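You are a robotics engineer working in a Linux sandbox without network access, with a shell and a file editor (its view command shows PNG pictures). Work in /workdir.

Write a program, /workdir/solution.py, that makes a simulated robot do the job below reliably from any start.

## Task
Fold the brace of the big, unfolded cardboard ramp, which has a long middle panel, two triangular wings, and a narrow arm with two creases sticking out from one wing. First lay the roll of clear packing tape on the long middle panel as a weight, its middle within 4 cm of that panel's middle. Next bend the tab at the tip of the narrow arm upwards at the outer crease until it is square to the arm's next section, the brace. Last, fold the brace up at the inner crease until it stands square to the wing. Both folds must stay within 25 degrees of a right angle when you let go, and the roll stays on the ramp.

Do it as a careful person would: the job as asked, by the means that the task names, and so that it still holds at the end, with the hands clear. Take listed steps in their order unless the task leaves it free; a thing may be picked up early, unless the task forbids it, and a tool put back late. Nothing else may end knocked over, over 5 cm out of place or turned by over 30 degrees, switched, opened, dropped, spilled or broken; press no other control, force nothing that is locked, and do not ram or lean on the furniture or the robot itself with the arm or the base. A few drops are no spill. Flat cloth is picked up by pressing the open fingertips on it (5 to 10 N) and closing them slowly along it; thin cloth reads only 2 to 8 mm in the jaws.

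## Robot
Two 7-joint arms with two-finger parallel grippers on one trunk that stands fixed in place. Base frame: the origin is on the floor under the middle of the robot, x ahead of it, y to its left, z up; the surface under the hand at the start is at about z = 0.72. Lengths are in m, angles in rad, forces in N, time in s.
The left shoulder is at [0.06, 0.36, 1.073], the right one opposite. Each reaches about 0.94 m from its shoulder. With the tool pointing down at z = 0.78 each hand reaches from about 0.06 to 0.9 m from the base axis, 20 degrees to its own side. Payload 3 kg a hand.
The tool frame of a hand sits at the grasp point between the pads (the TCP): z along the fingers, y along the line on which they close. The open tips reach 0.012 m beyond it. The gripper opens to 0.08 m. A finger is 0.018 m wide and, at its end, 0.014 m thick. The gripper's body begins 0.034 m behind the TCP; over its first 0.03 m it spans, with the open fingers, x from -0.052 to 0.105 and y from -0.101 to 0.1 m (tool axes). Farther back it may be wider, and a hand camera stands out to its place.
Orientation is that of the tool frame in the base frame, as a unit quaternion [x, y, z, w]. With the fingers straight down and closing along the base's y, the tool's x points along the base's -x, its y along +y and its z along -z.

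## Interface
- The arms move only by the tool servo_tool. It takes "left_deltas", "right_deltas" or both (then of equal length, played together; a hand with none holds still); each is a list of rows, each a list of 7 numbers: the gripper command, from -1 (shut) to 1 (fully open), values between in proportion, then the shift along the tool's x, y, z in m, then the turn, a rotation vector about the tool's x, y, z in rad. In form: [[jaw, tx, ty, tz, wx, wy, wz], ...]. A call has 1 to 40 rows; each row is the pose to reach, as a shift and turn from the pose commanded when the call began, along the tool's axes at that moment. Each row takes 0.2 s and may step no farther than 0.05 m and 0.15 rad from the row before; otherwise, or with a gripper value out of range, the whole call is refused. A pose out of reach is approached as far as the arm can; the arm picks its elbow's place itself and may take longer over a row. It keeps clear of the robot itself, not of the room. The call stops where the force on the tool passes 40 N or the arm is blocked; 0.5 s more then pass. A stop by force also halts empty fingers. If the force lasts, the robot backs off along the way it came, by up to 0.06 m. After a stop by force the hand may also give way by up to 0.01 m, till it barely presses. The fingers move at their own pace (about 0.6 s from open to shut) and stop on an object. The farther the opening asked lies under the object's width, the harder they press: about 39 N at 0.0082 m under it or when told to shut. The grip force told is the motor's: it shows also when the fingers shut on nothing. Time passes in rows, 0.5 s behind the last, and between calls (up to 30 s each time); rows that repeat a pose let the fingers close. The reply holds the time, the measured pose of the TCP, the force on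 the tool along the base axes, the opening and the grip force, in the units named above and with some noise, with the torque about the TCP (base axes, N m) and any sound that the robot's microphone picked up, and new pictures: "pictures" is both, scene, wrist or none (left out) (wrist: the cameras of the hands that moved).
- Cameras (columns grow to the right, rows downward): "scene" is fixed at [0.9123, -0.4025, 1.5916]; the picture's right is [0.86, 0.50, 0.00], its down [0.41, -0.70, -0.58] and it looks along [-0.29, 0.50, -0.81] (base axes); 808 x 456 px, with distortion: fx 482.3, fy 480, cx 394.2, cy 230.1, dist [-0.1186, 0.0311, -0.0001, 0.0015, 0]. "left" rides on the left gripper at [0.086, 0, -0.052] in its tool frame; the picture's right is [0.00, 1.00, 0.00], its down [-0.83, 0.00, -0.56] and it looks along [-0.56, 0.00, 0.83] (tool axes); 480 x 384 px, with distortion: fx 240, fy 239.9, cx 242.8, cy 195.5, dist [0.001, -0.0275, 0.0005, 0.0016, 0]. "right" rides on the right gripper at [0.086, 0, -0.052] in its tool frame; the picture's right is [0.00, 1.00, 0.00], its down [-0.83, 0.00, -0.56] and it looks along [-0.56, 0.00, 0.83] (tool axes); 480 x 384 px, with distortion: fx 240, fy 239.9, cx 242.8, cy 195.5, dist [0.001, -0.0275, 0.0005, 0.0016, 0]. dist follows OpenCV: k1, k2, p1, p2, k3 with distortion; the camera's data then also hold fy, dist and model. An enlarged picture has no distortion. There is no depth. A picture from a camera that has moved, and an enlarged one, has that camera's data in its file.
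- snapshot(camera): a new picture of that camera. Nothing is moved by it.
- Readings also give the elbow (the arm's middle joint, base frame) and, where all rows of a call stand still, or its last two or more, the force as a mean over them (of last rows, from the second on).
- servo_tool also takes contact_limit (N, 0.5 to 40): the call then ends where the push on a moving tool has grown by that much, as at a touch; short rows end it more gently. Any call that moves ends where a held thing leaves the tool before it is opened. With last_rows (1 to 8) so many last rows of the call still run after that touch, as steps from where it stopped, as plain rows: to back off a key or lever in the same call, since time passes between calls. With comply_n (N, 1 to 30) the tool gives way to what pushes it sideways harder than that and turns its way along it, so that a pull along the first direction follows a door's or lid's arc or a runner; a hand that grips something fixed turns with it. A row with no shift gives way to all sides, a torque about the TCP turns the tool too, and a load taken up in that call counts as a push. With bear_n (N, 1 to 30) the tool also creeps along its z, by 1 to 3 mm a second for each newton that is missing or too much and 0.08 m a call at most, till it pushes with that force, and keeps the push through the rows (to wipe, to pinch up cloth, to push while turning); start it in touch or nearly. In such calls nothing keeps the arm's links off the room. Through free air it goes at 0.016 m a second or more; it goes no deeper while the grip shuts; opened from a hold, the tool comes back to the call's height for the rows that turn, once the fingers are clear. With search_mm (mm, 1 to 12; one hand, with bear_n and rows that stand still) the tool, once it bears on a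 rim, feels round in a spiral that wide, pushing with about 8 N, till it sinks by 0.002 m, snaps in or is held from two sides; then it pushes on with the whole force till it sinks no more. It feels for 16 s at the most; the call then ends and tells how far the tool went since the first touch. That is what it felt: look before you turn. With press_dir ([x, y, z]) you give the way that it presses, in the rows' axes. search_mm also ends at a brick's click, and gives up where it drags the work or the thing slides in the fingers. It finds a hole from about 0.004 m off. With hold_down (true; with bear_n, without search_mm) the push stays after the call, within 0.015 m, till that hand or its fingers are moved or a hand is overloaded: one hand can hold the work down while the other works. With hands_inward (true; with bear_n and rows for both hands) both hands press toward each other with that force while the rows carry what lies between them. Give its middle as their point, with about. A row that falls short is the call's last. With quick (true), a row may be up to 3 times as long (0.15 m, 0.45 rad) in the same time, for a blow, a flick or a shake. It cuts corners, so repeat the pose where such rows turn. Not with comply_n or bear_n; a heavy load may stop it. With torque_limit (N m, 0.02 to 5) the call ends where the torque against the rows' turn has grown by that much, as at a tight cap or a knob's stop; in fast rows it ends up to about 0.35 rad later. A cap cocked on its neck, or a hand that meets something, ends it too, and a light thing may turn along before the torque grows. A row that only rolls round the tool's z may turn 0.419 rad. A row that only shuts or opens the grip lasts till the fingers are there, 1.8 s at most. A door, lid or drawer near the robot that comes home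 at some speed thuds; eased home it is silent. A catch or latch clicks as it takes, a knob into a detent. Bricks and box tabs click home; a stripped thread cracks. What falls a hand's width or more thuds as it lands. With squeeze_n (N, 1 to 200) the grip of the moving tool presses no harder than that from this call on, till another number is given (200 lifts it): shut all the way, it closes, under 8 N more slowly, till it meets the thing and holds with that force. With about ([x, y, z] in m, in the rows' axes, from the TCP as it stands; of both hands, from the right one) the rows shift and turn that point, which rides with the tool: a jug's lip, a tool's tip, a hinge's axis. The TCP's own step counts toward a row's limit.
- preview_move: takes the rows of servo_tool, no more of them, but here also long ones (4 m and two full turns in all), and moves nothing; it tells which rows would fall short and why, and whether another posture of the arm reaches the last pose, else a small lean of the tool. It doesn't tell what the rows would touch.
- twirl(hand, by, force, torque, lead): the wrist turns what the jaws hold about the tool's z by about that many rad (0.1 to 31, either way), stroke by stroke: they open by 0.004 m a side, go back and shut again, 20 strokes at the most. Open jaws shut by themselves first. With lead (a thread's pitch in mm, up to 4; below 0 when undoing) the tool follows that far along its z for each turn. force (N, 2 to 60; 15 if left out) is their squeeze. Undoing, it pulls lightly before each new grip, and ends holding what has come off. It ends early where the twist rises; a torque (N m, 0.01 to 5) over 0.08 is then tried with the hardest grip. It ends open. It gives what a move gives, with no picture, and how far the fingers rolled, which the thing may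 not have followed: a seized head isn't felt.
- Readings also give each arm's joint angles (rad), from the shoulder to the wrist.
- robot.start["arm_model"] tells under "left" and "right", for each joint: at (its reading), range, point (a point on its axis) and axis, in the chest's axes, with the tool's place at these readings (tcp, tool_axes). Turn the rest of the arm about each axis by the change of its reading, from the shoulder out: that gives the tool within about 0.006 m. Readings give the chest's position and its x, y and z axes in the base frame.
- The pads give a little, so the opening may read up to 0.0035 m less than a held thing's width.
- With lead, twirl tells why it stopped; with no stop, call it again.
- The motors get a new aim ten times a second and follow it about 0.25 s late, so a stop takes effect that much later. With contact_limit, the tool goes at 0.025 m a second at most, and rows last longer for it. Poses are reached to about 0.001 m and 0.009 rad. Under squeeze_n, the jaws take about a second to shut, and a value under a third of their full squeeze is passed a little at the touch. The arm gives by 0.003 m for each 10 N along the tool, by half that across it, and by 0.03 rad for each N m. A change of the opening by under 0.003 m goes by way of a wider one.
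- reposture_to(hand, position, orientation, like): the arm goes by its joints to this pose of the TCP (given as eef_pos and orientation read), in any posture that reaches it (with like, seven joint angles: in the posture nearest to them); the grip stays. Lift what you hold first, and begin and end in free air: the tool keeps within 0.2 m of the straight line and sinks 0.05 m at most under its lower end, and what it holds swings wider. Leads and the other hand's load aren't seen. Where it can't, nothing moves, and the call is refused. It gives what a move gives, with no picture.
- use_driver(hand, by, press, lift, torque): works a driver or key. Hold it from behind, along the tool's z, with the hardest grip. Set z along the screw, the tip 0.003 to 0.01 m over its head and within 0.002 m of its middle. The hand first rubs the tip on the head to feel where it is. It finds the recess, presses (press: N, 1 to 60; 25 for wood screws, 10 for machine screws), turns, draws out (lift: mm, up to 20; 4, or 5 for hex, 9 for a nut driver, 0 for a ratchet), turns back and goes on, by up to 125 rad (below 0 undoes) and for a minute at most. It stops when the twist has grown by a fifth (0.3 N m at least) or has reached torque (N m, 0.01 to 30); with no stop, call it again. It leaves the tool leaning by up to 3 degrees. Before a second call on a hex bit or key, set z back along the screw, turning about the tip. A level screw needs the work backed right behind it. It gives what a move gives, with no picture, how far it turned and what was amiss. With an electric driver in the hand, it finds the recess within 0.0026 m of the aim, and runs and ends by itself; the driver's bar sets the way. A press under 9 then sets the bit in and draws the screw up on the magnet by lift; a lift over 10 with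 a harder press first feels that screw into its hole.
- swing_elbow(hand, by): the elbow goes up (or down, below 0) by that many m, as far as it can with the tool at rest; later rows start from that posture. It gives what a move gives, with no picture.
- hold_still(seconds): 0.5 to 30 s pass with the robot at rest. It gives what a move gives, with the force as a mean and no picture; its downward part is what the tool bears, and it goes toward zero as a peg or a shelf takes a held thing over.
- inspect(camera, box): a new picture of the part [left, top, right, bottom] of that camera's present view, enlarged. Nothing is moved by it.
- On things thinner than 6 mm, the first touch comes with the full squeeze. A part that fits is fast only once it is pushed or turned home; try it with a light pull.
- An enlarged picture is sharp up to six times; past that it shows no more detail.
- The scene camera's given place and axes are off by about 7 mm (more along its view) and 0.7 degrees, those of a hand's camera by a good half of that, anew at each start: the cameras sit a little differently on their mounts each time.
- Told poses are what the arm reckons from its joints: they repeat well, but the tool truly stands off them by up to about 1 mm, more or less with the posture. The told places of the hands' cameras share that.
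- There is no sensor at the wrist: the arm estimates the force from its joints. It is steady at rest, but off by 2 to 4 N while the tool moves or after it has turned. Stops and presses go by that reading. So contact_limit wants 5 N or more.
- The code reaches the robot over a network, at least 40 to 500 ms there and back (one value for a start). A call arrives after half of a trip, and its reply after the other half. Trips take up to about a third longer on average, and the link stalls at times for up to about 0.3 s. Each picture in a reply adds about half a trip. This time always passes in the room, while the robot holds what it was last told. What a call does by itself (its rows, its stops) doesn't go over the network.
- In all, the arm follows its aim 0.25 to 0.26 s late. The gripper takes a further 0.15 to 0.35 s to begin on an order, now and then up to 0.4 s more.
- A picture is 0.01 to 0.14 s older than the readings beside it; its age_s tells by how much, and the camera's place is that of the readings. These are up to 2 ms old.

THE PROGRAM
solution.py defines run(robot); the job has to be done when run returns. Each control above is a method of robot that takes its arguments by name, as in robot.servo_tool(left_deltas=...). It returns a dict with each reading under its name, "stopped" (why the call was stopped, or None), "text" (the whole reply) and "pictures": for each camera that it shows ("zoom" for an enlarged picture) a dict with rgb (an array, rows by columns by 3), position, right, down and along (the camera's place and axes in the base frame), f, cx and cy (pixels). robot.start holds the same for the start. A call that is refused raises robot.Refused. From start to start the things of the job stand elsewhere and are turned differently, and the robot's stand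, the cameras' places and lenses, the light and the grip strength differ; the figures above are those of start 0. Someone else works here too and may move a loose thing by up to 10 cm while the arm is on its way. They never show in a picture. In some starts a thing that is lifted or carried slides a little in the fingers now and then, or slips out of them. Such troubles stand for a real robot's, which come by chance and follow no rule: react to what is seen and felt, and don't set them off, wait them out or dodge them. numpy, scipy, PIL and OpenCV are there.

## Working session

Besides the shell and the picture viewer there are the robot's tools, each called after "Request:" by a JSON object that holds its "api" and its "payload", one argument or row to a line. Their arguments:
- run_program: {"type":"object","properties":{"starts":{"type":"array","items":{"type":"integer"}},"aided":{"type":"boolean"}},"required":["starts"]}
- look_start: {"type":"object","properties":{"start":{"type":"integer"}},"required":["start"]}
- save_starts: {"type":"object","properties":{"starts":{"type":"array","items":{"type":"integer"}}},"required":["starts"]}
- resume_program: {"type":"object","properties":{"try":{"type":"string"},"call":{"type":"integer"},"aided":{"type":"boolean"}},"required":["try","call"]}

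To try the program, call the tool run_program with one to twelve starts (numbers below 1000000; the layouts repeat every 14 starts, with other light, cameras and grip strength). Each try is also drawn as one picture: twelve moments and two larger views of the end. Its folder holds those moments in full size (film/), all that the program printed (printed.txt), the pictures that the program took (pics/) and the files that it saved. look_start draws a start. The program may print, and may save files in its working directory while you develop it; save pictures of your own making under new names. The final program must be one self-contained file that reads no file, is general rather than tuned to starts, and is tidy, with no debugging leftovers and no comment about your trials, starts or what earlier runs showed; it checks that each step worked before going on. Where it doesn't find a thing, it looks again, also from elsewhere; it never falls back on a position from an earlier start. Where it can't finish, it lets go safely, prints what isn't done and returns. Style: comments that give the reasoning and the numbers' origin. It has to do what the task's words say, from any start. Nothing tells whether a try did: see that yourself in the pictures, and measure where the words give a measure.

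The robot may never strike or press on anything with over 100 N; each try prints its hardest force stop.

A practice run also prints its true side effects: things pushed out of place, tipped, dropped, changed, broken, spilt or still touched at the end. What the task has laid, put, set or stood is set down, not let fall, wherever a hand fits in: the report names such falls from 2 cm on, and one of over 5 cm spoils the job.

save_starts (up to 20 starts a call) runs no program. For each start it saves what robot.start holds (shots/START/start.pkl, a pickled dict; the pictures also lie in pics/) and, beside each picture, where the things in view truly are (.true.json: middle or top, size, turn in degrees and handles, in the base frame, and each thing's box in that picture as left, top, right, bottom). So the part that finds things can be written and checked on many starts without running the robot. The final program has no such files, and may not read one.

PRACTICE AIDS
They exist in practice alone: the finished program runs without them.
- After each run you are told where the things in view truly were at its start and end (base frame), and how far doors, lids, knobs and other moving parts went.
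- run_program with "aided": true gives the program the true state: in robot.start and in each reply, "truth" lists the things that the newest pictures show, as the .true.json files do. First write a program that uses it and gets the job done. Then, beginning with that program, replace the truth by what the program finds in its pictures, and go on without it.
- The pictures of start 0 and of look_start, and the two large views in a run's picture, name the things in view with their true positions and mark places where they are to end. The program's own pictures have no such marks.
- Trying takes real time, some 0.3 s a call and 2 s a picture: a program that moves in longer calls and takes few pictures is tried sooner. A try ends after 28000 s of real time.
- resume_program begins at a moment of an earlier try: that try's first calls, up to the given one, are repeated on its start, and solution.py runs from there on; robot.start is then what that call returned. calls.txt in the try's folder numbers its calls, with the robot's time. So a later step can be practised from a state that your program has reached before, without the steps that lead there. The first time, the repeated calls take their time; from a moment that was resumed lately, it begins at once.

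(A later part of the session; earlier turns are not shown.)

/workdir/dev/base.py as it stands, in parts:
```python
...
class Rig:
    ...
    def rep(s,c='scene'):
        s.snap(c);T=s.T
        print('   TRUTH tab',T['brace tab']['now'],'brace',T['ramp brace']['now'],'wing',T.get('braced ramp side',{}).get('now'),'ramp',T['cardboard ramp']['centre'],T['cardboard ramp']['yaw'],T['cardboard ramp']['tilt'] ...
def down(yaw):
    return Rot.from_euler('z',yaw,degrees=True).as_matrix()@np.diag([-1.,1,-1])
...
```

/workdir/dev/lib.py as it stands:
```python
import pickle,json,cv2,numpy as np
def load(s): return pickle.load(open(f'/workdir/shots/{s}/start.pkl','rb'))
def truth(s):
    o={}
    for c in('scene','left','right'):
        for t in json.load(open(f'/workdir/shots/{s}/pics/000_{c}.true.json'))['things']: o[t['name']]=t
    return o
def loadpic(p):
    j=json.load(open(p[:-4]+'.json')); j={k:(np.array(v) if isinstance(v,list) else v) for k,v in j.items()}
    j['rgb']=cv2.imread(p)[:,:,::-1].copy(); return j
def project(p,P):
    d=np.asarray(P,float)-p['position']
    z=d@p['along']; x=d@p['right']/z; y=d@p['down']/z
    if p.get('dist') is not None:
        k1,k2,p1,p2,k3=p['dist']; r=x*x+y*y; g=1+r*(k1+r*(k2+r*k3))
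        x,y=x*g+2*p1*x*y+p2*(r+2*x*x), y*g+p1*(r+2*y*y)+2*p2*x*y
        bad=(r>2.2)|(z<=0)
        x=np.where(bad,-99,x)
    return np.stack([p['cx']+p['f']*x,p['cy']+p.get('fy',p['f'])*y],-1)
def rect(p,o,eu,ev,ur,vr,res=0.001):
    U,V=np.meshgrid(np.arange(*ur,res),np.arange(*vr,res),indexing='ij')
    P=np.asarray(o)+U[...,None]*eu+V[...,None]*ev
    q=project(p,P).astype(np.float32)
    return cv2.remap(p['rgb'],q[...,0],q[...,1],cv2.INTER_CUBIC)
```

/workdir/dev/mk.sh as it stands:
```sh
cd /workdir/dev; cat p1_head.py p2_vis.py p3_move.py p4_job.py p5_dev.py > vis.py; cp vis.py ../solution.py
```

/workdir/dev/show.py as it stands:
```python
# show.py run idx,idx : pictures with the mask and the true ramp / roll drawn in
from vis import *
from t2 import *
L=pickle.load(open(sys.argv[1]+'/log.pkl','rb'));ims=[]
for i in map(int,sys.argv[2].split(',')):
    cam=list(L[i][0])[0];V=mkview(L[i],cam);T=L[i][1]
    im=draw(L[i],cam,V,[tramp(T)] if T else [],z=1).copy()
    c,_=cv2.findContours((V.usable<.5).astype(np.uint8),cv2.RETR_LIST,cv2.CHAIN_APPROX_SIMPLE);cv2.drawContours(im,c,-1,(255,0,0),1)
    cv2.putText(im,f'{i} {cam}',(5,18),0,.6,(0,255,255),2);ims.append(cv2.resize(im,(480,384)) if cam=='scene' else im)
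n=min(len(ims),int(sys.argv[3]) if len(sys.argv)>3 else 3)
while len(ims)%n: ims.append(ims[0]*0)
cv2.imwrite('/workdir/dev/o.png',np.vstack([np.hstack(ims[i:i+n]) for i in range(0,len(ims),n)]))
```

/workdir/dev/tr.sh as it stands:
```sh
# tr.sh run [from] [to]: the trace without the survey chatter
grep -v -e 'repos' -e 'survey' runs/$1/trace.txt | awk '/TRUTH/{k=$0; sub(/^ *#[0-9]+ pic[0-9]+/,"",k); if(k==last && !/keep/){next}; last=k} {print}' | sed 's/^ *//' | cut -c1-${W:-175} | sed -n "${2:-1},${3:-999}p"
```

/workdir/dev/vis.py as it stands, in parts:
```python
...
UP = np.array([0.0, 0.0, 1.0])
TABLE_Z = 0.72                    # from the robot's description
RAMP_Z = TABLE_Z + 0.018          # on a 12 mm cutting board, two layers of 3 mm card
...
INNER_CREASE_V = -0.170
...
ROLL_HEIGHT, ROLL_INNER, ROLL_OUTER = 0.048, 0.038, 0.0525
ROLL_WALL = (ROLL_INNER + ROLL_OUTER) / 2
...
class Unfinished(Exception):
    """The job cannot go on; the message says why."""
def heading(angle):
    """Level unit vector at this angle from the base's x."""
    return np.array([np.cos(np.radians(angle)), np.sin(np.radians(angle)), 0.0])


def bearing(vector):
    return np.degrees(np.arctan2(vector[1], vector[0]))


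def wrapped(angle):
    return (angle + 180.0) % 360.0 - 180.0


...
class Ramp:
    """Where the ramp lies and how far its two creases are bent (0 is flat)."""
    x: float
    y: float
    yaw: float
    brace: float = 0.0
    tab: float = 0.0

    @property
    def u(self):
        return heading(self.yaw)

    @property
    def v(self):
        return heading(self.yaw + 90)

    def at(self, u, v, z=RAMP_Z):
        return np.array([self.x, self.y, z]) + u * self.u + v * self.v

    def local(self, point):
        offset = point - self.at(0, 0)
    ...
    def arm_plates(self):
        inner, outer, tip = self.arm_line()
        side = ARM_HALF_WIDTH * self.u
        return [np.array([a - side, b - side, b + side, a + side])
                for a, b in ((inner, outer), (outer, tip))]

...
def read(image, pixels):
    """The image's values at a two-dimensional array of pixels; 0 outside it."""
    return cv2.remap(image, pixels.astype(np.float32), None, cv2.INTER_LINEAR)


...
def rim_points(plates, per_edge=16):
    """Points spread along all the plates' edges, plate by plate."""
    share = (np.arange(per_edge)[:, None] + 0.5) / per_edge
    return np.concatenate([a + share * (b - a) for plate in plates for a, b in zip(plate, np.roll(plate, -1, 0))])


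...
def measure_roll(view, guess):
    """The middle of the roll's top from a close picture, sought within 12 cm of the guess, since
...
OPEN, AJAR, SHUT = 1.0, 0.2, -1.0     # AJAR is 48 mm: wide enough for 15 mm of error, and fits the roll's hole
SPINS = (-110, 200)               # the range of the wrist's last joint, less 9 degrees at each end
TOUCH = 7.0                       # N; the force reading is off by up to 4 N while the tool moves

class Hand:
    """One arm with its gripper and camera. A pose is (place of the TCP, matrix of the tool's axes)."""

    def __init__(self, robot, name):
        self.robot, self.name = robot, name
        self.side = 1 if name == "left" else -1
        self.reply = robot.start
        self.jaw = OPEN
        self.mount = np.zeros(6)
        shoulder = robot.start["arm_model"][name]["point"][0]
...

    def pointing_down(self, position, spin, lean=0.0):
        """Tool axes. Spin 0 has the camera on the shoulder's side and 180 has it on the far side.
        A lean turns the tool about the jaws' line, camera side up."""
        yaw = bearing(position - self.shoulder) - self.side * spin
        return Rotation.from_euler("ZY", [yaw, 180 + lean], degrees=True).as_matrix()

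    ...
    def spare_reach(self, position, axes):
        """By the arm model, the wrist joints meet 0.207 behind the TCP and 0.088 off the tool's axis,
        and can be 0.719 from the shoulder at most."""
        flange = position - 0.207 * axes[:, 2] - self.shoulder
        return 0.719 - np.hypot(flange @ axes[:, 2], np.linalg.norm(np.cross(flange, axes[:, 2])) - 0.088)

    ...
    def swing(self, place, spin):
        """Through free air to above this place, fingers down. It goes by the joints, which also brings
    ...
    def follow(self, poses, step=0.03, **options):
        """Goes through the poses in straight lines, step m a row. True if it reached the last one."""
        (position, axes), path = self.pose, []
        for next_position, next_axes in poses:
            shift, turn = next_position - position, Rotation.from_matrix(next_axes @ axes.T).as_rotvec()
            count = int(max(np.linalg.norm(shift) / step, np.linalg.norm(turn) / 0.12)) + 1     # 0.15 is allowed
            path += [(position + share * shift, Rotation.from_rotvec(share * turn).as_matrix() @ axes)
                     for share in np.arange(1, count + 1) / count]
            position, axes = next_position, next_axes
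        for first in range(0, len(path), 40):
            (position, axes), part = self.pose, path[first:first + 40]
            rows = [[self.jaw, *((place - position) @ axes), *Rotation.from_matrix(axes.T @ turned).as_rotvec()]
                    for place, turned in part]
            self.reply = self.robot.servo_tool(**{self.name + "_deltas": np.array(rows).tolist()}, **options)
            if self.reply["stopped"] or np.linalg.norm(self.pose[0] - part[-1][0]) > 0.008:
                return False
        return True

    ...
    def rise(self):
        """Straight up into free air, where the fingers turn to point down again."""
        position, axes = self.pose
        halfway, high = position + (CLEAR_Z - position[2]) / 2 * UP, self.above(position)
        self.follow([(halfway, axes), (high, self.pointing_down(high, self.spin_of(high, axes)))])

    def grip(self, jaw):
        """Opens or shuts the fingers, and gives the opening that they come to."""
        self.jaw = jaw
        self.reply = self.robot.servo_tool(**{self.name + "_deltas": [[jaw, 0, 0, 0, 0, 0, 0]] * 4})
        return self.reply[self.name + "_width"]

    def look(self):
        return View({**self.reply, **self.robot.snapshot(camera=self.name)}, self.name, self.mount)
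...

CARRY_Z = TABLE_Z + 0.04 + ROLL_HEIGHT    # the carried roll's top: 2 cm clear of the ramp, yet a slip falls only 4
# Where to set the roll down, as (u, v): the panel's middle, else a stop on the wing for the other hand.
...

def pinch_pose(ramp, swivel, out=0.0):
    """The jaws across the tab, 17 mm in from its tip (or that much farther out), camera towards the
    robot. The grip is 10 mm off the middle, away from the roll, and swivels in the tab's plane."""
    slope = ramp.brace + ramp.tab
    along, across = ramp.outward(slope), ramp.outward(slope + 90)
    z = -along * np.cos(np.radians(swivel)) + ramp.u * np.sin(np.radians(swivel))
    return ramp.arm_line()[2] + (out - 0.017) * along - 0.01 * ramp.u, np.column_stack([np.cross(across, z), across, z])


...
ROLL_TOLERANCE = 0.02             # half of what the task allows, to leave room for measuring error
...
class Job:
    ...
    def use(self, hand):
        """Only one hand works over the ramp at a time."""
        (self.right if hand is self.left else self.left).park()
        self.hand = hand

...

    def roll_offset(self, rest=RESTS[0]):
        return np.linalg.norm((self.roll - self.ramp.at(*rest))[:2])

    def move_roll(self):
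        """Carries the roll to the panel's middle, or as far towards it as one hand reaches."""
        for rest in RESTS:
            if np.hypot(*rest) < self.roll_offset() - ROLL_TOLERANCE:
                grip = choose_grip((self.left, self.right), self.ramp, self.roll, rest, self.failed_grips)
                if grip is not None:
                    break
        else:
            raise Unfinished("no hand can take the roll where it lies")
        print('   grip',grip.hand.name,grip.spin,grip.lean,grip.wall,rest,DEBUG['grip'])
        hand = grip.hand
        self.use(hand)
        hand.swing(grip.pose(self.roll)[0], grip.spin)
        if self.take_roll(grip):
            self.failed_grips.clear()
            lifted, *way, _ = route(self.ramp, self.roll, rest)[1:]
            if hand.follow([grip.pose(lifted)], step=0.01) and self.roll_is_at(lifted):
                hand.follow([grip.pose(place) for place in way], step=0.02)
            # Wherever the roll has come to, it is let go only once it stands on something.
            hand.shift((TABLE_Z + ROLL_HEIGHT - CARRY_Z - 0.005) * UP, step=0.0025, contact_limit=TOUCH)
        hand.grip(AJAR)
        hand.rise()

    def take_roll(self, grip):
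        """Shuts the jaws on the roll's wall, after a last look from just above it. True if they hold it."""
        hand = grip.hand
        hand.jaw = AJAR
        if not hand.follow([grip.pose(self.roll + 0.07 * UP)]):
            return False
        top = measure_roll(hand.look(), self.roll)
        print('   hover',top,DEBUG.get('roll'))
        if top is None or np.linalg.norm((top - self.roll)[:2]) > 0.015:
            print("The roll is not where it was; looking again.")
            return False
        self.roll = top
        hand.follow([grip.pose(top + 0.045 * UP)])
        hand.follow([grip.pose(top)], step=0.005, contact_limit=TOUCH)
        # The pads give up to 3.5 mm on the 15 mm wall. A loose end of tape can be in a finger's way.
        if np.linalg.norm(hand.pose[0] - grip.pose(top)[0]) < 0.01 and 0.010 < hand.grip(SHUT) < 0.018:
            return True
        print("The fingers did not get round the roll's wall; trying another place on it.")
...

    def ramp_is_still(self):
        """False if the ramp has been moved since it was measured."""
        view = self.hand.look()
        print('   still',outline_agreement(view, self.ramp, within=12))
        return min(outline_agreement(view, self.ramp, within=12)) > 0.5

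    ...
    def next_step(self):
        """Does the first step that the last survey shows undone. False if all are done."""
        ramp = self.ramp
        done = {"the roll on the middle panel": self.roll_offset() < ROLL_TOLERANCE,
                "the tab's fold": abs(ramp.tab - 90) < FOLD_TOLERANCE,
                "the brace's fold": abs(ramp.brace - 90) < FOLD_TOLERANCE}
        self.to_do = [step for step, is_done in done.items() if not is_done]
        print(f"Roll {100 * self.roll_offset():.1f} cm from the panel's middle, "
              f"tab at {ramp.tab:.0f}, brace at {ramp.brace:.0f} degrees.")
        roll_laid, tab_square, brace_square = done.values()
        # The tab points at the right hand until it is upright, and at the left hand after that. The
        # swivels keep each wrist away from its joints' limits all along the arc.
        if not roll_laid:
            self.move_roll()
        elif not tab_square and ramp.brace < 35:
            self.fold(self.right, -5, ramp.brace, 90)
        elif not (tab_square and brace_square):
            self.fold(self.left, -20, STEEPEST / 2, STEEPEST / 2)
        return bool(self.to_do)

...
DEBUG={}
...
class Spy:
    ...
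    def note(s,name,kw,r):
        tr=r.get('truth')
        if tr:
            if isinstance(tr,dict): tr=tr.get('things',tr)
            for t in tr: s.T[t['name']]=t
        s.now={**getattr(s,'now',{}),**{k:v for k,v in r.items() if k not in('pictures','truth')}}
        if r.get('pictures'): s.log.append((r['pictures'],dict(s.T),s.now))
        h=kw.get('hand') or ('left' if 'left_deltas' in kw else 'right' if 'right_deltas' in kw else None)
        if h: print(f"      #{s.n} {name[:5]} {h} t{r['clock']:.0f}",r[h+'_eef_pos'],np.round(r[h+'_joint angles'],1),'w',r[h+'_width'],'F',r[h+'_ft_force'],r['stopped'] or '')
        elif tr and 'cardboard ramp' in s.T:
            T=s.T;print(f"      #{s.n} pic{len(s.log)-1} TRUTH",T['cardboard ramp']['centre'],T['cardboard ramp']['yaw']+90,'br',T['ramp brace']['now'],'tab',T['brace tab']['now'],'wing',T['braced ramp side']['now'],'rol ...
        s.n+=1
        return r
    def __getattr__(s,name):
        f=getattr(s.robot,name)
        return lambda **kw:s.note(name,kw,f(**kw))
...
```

```bash
cd /workdir/dev; python3 show.py ../runs/008_start7 7,8,6; cp o.png a.png; python3 show.py ../runs/008_start10 7,13,6; cp o.png b.png; python3 show.py ../runs/008_start1 7,13,16; python3 -c "
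import cv2,numpy as np
cv2.imwrite('o.png',np.vstack([cv2.imread(f) for f in('a.png','b.png','o.png')]))"; cd ..; sh dev/tr.sh 008_start12 | grep -B2 -e 'did not' -e 'not where' | cut -c1-150; grep -h -i -e bowl -e 'box' shots/0/pics/*.true.json | head -0; python3 - <<'E'
import sys;sys.path.insert(0,'dev')
from lib import *
import pickle
T={}
for r in('008_start7','008_start10','008_start12','007_start8'):
    L=pickle.load(open(f'runs/{r}/log.pkl','rb'));t=L[-1][1];c=np.array(t['cardboard ramp']['centre'])
    for k,v in t.items():
        if 'size' in v: T[k]=(np.round(np.array(v['centre'])-c,2)[:2].tolist(),v['size'],v['yaw'],v['foot_top_z'][1])
for k,v in T.items(): print(k,v)
E
```

```text
#17 servo right t36 [0.82, -0.2087, 0.7867] [ 0.2  1.1  0.1  1.  -0.1  1.  -2.3] w 0.0481 F [2.8, -1.8, -1.3] 
#18 servo right t37 [0.8191, -0.2093, 0.7755] [ 0.2  1.1  0.1  1.  -0.1  1.  -2.3] w 0.0481 F [0.8, 0.1, 0.9] stopped in row 4 (right hand): the force
The fingers did not get round the roll's wall; trying another place on it.
--
#51 servo right t105 [0.8197, -0.2053, 0.7838] [ 0.2  1.1  0.1  1.  -0.1  1.  -2.3] w 0.0477 F [0.0, 0.9, 0.5] 
#52 servo right t106 [0.8205, -0.2058, 0.7764] [ 0.2  1.2  0.1  1.  -0.1  1.  -2.3] w 0.0477 F [0.8, 0.5, -0.4] stopped in row 4 (right hand): the for
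The fingers did not get round the roll's wall; trying another place on it.
--
#84 pic29 TRUTH [0.755, 0.212, 0.736] 7.0 br 16.8 tab 24.0 wing 0.0 roll [0.891, -0.134, 0.744] 0 tail -0.9
hover [ 0.8922 -0.1316  0.7641] (54, 54, array([-0.0139,  0.0111]))
The roll is not where it was; looking again.
--
#99 servo right t206 [0.8681, -0.1702, 0.7542] [ 0.3  1.3 -0.1  0.8 -0.3  0.7 -2. ] w 0.0479 F [0.6, 1.6, -0.9] 
#100 servo right t208 [0.8676, -0.1703, 0.7545] [ 0.4  1.3 -0.1  0.9 -0.3  0.7 -2. ] w 0.0217 F [0.2, 1.9, -0.9] 
The fingers did not get round the roll's wall; trying another place on it.
packing tape roll ([0.0, -0.0], [0.105, 0.105, 0.048], 27.0, 0.786)
cardboard ramp ([0.0, 0.0], [0.102, 0.422, 0.003], -83.0, 0.738)
cutting board ([-0.13, -0.06], [0.314, 0.46, 0.012], -88.0, 0.731)
pencil ([-0.18, -0.48], [0.172, 0.008, 0.008], 7.0, 0.728)
steel ruler ([-0.15, 0.15], [0.383, 0.032, 0.002], -180.0, 0.722)
tape machine ([-0.2, -0.62], [0.144, 0.237, 0.08], -90.0, 0.8)
cardboard strip ([-0.03, -0.5], [0.09, 0.024, 0.003], 3.0, 0.723)
golf ball ([-0.01, -0.55], [0.043, 0.043, 0.043], -90.0, 0.767)
tub lid ([-0.0, -0.57], [0.11, 0.108, 0.018], -90.0, 0.738)
hot glue gun ([-0.18, -0.81], [0.177, 0.07, 0.112], 60.0, 0.831)
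tapered cardboard offcut ([0.2, -0.45], [0.09, 0.025, 0.003], -10.0, 0.723)
small trial ramp ([0.19, -0.6], [0.21, 0.057, 0.101], -90.0, 0.824)
marker pen ([0.01, -0.69], [0.135, 0.02, 0.018], -55.0, 0.738)
tape strip ([-0.01, 0.41], [0.03, 0.048, 0.001], -110.0, 0.721)
bowling lane ([0.18, -0.73], [0.49, 0.21, 0.105], -90.0, 0.825)
part-used tape roll ([-0.25, -0.62], [0.099, 0.099, 0.048], -60.0, 0.788)
three-cornered cardboard offcut ([0.24, 0.26], [0.12, 0.06, 0.003], -82.0, 0.723)
```

View /workdir/dev/o.png

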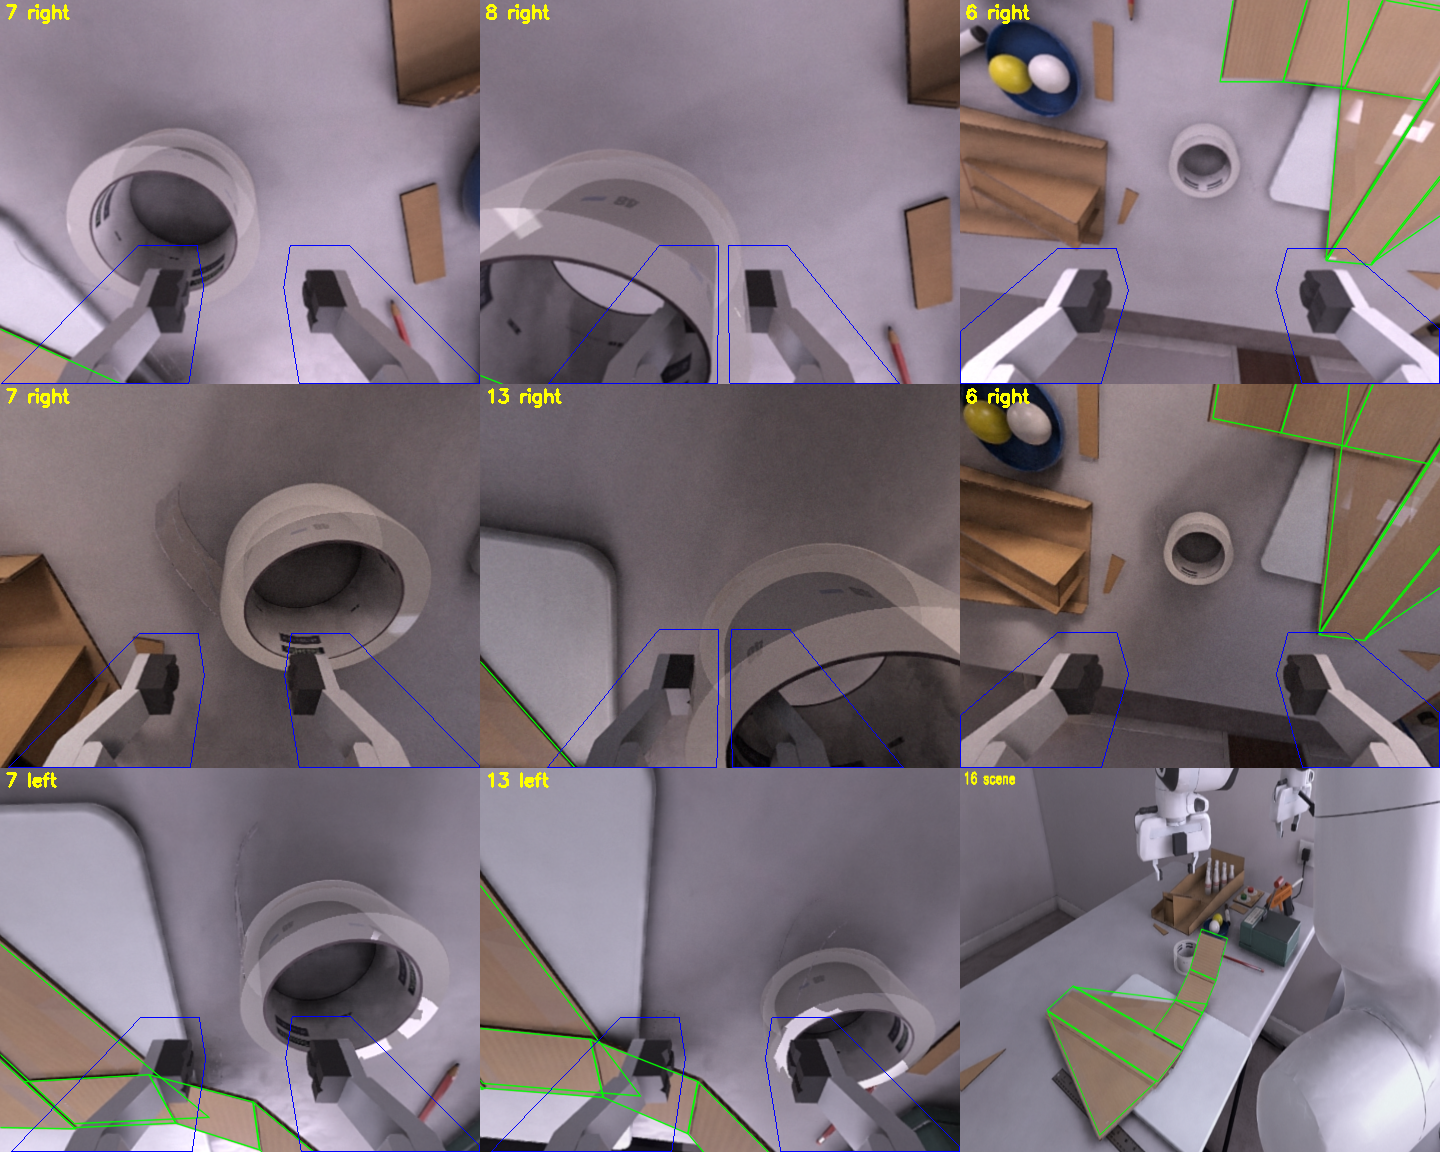

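```bash
cd /workdir/dev; python3 - <<'E'
s=open('p3_move.py').read()
a=s.index('CARRY_Z = ');b=s.index('def pinch_pose')
s=s[:a]+'''# The carried roll's top: its bottom is 2.7 cm clear of the ramp, yet if it slips it falls under 5 cm.
CARRY_Z = TABLE_Z + 0.045 + ROLL_HEIGHT
# Where to set the roll down, as (u, v): the panel's middle, else a stop on the wing for the other hand.
RESTS = ((0.0, 0.0), (-0.05, -0.085), (-0.08, -0.11))
# (lean, cant) of the tool: upright, or tipped so as to reach farther or to keep away from the tab.
TILTS = ((0, 0), (10, 0), (18, 0), (-10, 0), (-18, 0), (0, 15), (0, 23), (0, 30))
BODY = np.array([(-0.052, -0.101, -0.3), (0.105, 0.101, -0.034)])     # the gripper's box, from its description


@dataclass(frozen=True)
class Grip:
    """A hold on the roll's wall from above, one finger in the hole: the whole roll is too wide for
    the jaws. The wall lies to one side (1 or -1) of the roll's middle along the jaws' line. A cant
    tips the wrist outward over that wall; the jaws then tip the roll too, and level it on the way."""
    hand: Hand
    spin: float
    wall: int
    lean: float
    cant: float

    def pose(self, top, level=False):
        # As deep as leaves the gripper's body (33 mm to each side of the jaws' line, 101 mm along it)
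        # 6 mm over the roll and 15 mm over what the roll stands on.
        lean, cant = np.radians([abs(self.lean), self.cant])
        depth = min(0.034 * np.cos(lean) - 0.033 * np.sin(lean) - 0.006,
                    0.034 * np.cos(cant) - 0.101 * np.sin(cant) + ROLL_HEIGHT - 0.015, 0.024)
        axes = self.hand.pointing_down(top, self.spin, self.lean)
        tipped = axes @ Rotation.from_rotvec([0 if level else self.wall * cant, 0, 0]).as_matrix()
        return top + self.wall * ROLL_WALL * axes[:, 1] - depth * UP, tipped

    def route(self, ramp, top, rest):
        """The poses of a carry: gripped, lifted (and drawn away from the raised arm, if the roll stood
        beside it), over the rest, set down."""
        u, v = ramp.local(top)
        lifted = ramp.at(max(u, 0) if v < INNER_CREASE_V else u, v, CARRY_Z)
        return [self.pose(top), self.pose(lifted), self.pose(ramp.at(*rest, CARRY_Z), level=True),
                self.pose(ramp.at(*rest, RAMP_Z + ROLL_HEIGHT), level=True)]


def clearance(pose, points):
    """Least distance from the points to the gripper's body."""
    local = (points - pose[0]) @ pose[1]
    return np.linalg.norm(local - np.clip(local, *BODY), axis=1).min()


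def choose_carry(hands, ramp, top, failed):
    """The safest grip and rest that bring the roll nearer to the panel's middle, or None. Places on
    the wall where a grip has failed (bearings from the roll's middle) are used last."""
    arm = rim_points(ramp.arm_plates(), 8)
    corners = np.array(list(product(BODY[:, 0], BODY[:, 1], BODY[1:, 2])))
    rests = [rest for rest in RESTS if np.hypot(*rest) < np.hypot(*ramp.local(top)) - 0.015]
    options = []
    for hand, spin, wall, tilt, rest in product(hands, range(*SPINS, 10), (-1, 1), TILTS, rests):
        grip = Grip(hand, spin, wall, *tilt)
        poses = grip.route(ramp, top, rest)
        reach = min(hand.spare_reach(*pose) for pose in poses)
        if reach < 0.005:
            continue
        room = min(clearance(pose, arm) for pose in poses[:1] + in_steps(poses, 0.05))
        if room < 0.001:
            continue
        # Things of unknown height stand beyond the roll, so the gripper should overhang the roll
        # as little as it can on the side away from the ramp.
        position, axes = poses[0]
        away = heading(bearing(top - ramp.at(0, 0)))
        overhang = ((position + corners @ axes.T - top) @ away).max() if np.hypot(*ramp.local(top)) > 0.2 else 0
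        retries = sum(abs(wrapped(bearing(position - top) - side)) < 45 for side in failed)
        # In m of room: more than 3 cm of it, or 2 of reach, adds nothing; a tilt makes the hold less firm.
        merit = (min(room, 0.03) + min(reach, 0.02) - 0.4 * overhang - 0.1 * retries - 0.1 * np.hypot(*rest)
                 - 0.0006 * abs(grip.lean) - 0.0012 * grip.cant)
        options.append((merit, grip, rest))
        DEBUG[grip,rest]=(room,reach,overhang)
    return max(options, key=lambda option: option[0])[1:] if options else None


'''+s[b:]
a=s.index('        (position, axes), path = self.pose, []');b=s.index('        for first in range(0, len(path), 40)')
s=s[:a]+'        path = in_steps([self.pose, *poses], step)\n'+s[b:]
s=s.replace('''class Hand:
''','''def in_steps(poses, step):
    """Poses along straight lines through the given ones, the first left out, at most step m and
    0.12 rad apart (a row may turn 0.15)."""
    path = []
    for (position, axes), (next_position, next_axes) in zip(poses, poses[1:]):
        shift, turn = next_position - position, Rotation.from_matrix(next_axes @ axes.T).as_rotvec()
        count = int(max(np.linalg.norm(shift) / step, np.linalg.norm(turn) / 0.12)) + 1
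        share = np.arange(1, count + 1)[:, None] / count
        path += zip(position + share * shift, Rotation.from_rotvec(share * turn).as_matrix() @ axes)
    return path


class Hand:
''')
s=s.replace('''    def pointing_down(''','''    @property
    def width(self):
        return self.reply[self.name + "_width"]

    def pointing_down(''')
s=s.replace('''        return self.reply[self.name + "_width"]

    def look(self)''','''        return self.width

    def look(self)''')
open('p3_move.py','w').write(s)
s=open('p4_job.py').read()
a=s.index('    def roll_offset');b=s.index('    def ramp_is_still')
s=s[:a]+'''    def move_roll(self):
        """Carries the roll to the panel's middle, or to where the other hand can take it on."""
        carry = choose_carry((self.left, self.right), self.ramp, self.roll, self.failed_grips)
        if carry is None:
            raise Unfinished("no hand can take the roll where it lies")
        grip, rest = carry
        print('   grip',grip.hand.name,grip.spin,grip.wall,grip.lean,grip.cant,rest,np.round(DEBUG[grip,rest],3))
        hand = grip.hand
        self.use(hand)
        hand.swing(grip.pose(self.roll)[0], grip.spin)
        if self.take_roll(grip):
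            self.failed_grips.clear()
            _, lifted, over, laid = grip.route(self.ramp, self.roll, rest)
            if hand.follow([lifted], step=0.01) and hand.width > 0.01:
                self.robot.probe(hand)
                hand.follow([over], step=0.02)
                self.robot.probe(hand)
            # Wherever the roll has come to, it is let go only once it stands on something. A touch
            # that comes too high is tried again, as it may have been an error of the force reading.
            for _ in range(2):
                height = hand.pose[0][2] - laid[0][2]
                if hand.width > 0.01 and height > 0.005:
                    hand.shift((TABLE_Z - RAMP_Z - height - 0.005) * UP, step=0.0025, contact_limit=TOUCH)
            if hand.width < 0.01:
                print("The roll slipped out of the fingers.")
        hand.grip(AJAR)
        hand.rise()

    def take_roll(self, grip):
        """Shuts the jaws on the roll's wall, after a last look from just above it. True if they hold it."""
        hand, hover = grip.hand, 0.07 * UP
        hand.jaw = AJAR
        top = measure_roll(hand.look(), self.roll) if hand.follow([grip.pose(self.roll + hover)]) else None
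        print('   hover',top,DEBUG.get('roll'))
        if top is None or np.linalg.norm((top - self.roll)[:2]) > 0.015:
            print("The roll is not where it was; looking again.")
            return False
        self.roll = top
        hand.follow([grip.pose(top + hover), grip.pose(top)], step=0.005, contact_limit=TOUCH)
        # The wall is 15 mm thick. The tape's loose end may stop a finger, or be pinched along with it.
        if np.linalg.norm(hand.pose[0] - grip.pose(top)[0]) < 0.008 and 0.01 < hand.grip(SHUT) < 0.027:
            return True
        print("The fingers did not get round the roll's wall; trying another place on it.")
        self.failed_grips.append(bearing(grip.pose(top)[0] - top))
        return False

'''+s[b:]
s=s.replace('''        done = {"the roll on the middle panel": self.roll_offset() < ROLL_TOLERANCE,''','''        offset = np.hypot(*ramp.local(self.roll))
        done = {"the roll on the middle panel": offset < ROLL_TOLERANCE,''').replace("100 * self.roll_offset()","100 * offset")
open('p4_job.py','w').write(s)
s=open('p5_dev.py').read()
s=s.replace("T['braced ramp side']['now']","T.get('braced ramp side',{}).get('now')")
s=s.replace("    def __getattr__","""    def probe(s,hand):
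        if not s.T: return
        s.snapshot(camera=hand.name);t=s.T['packing tape roll'];p,R=hand.pose
        print('   PROBE',(np.array(t['centre'])-p)@R*1e3,'tilt',t['tilt'],'bottom',t['foot_top_z'][0],'w',hand.width)
    def __getattr__""")
open('p5_dev.py','w').write(s)
E
sh mk.sh
cat > t4.py <<'E'
from vis import *
from lib import load,truth
import time
for s in range(14):
    d=load(s);T=truth(s);rb=type('R',(),dict(start=d));H=[Hand(rb,'left'),Hand(rb,'right')]
    c=T['cardboard ramp']['centre'];ramp=Ramp(c[0],c[1],7,16.8,24);top=top0=np.array(T['packing tape roll']['centre'])+[0,0,.024]
    t0=time.time();out=[]
    while True:
        g,rest=choose_carry(H,ramp,top,[])
        out.append((g.hand.name[0],g.spin,g.wall,g.lean,g.cant,RESTS.index(rest),np.round(DEBUG[g,rest],3).tolist(),'tail',round(wrapped(bearing(g.pose(top)[0]-top)-T['packing tape roll']['yaw']-169))))
        top=ramp.at(*rest,RAMP_Z+.048)
        if rest==RESTS[0]:break
    print(s,out,'%.1f'%(time.time()-t0))
    if s in(1,8,12,4):
        o=[]
        for a in range(0,360,30):
            r=choose_carry(H,ramp,top0+.06*heading(a),[])
            o.append(None if r is None else f"{r[0].hand.name[0]}{r[0].spin}/{r[0].lean}/{r[0].cant}:{DEBUG[r][0]*1e3:.0f},{DEBUG[r][2]*1e3:.0f}")
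        print('    ',*o)
E
python3 t4.py
```

```text
0 [('r', 190, -1, 10, 0, 1, [0.038, 0.024, 0.071], 'tail', 47), ('l', -110, -1, 0, 0, 0, [0.052, 0.046, 0.0], 'tail', -73)] 1.2
1 [('l', 140, -1, 0, 0, 0, [0.048, 0.077, 0.057], 'tail', 26)] 1.2
     l130/0/0:85,59 l-40/0/0:49,60 l-40/0/0:32,56 l50/0/0:53,57 l140/0/0:25,64 l150/0/30:32,27 l150/0/30:15,25 l150/-10/0:5,62 l140/-10/0:25,58 l140/0/0:43,58 l130/0/0:56,61 l130/0/0:76,59
2 [('r', 180, -1, 0, 0, 1, [0.075, 0.024, 0.06], 'tail', 125), ('l', -110, -1, 0, 0, 0, [0.052, 0.094, 0.0], 'tail', 15)] 1.3
3 [('r', 180, -1, 10, 0, 1, [0.066, 0.038, 0.056], 'tail', -31), ('l', -110, -1, 0, 0, 0, [0.052, 0.094, 0.0], 'tail', -140)] 1.2
4 [('r', 0, 1, -18, 0, 1, [0.029, 0.02, 0.059], 'tail', 22), ('l', -110, -1, 0, 0, 0, [0.053, 0.034, 0.0], 'tail', -86)] 1.1
     r-80/0/23:25,55 r-80/0/23:30,54 r-80/0/15:32,52 r190/18/0:64,61 r190/10/0:63,67 r170/10/0:58,61 r190/0/0:40,69 r190/0/0:42,67 r180/10/0:63,57 r190/10/0:68,60 r190/18/0:64,56 r-80/0/15:20,54
5 [('l', 130, -1, 10, 0, 0, [0.062, 0.027, 0.058], 'tail', -51)] 1.2
6 [('r', -80, -1, 0, 0, 1, [0.028, 0.018, 0.062], 'tail', 85), ('l', -110, -1, 0, 0, 0, [0.052, 0.094, 0.0], 'tail', -123)] 1.1
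7 [('r', 180, -1, 0, 0, 1, [0.068, 0.054, 0.06], 'tail', -9), ('l', -110, -1, 0, 0, 0, [0.053, 0.081, 0.0], 'tail', -119)] 1.4
8 [('r', 190, -1, 18, 0, 1, [0.064, 0.006, 0.056], 'tail', -64), ('l', -110, -1, 0, 0, 0, [0.053, 0.034, 0.0], 'tail', -179)] 1.1
     r-80/0/30:27,55 r-80/0/30:31,55 r-110/0/30:29,57 r-80/0/15:23,52 r190/18/0:64,61 r180/10/0:63,58 r180/10/0:63,57 r180/10/0:63,62 r190/10/0:68,58 r190/18/0:64,58 r-80/0/15:7,56 r-80/0/30:19,55
9 [('r', 180, -1, 0, 0, 1, [0.056, 0.062, 0.061], 'tail', -142), ('l', -110, -1, 0, 0, 0, [0.053, 0.142, 0.0], 'tail', 110)] 1.5
10 [('r', 0, 1, -10, 0, 0, [0.039, 0.038, 0.056], 'tail', -165)] 1.1
11 [('r', 0, 1, -10, 0, 1, [0.034, 0.03, 0.058], 'tail', -64), ('l', -110, -1, 0, 0, 0, [0.052, 0.094, 0.0], 'tail', -172)] 1.2
12 [('r', 180, -1, 10, 0, 1, [0.065, 0.016, 0.056], 'tail', -142), ('l', -110, -1, 0, 0, 0, [0.052, 0.046, 0.0], 'tail', 115)] 1.1
     r-80/0/15:5,55 r-80/0/15:9,59 r190/18/0:66,62 r180/18/0:61,58 r170/10/0:41,60 r180/0/0:39,64 r180/0/0:29,64 r180/0/0:34,62 r180/0/0:34,58 r190/10/0:46,63 r190/18/0:61,60 r190/18/0:66,58
13 [('r', 180, -1, 10, 0, 0, [0.062, 0.038, 0.056], 'tail', 178)] 1.1
```

```bash
cd /workdir/dev; python3 - <<'E'
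s=open('p3_move.py').read()
s=s.replace("- 0.0006 * abs(grip.lean) - 0.0012 * grip.cant)","- 0.0006 * abs(grip.lean) - 0.0012 * grip.cant - 0.00001 * abs(spin))")
open('p3_move.py','w').write(s)
E
sh mk.sh
```

```text
(no output)
```

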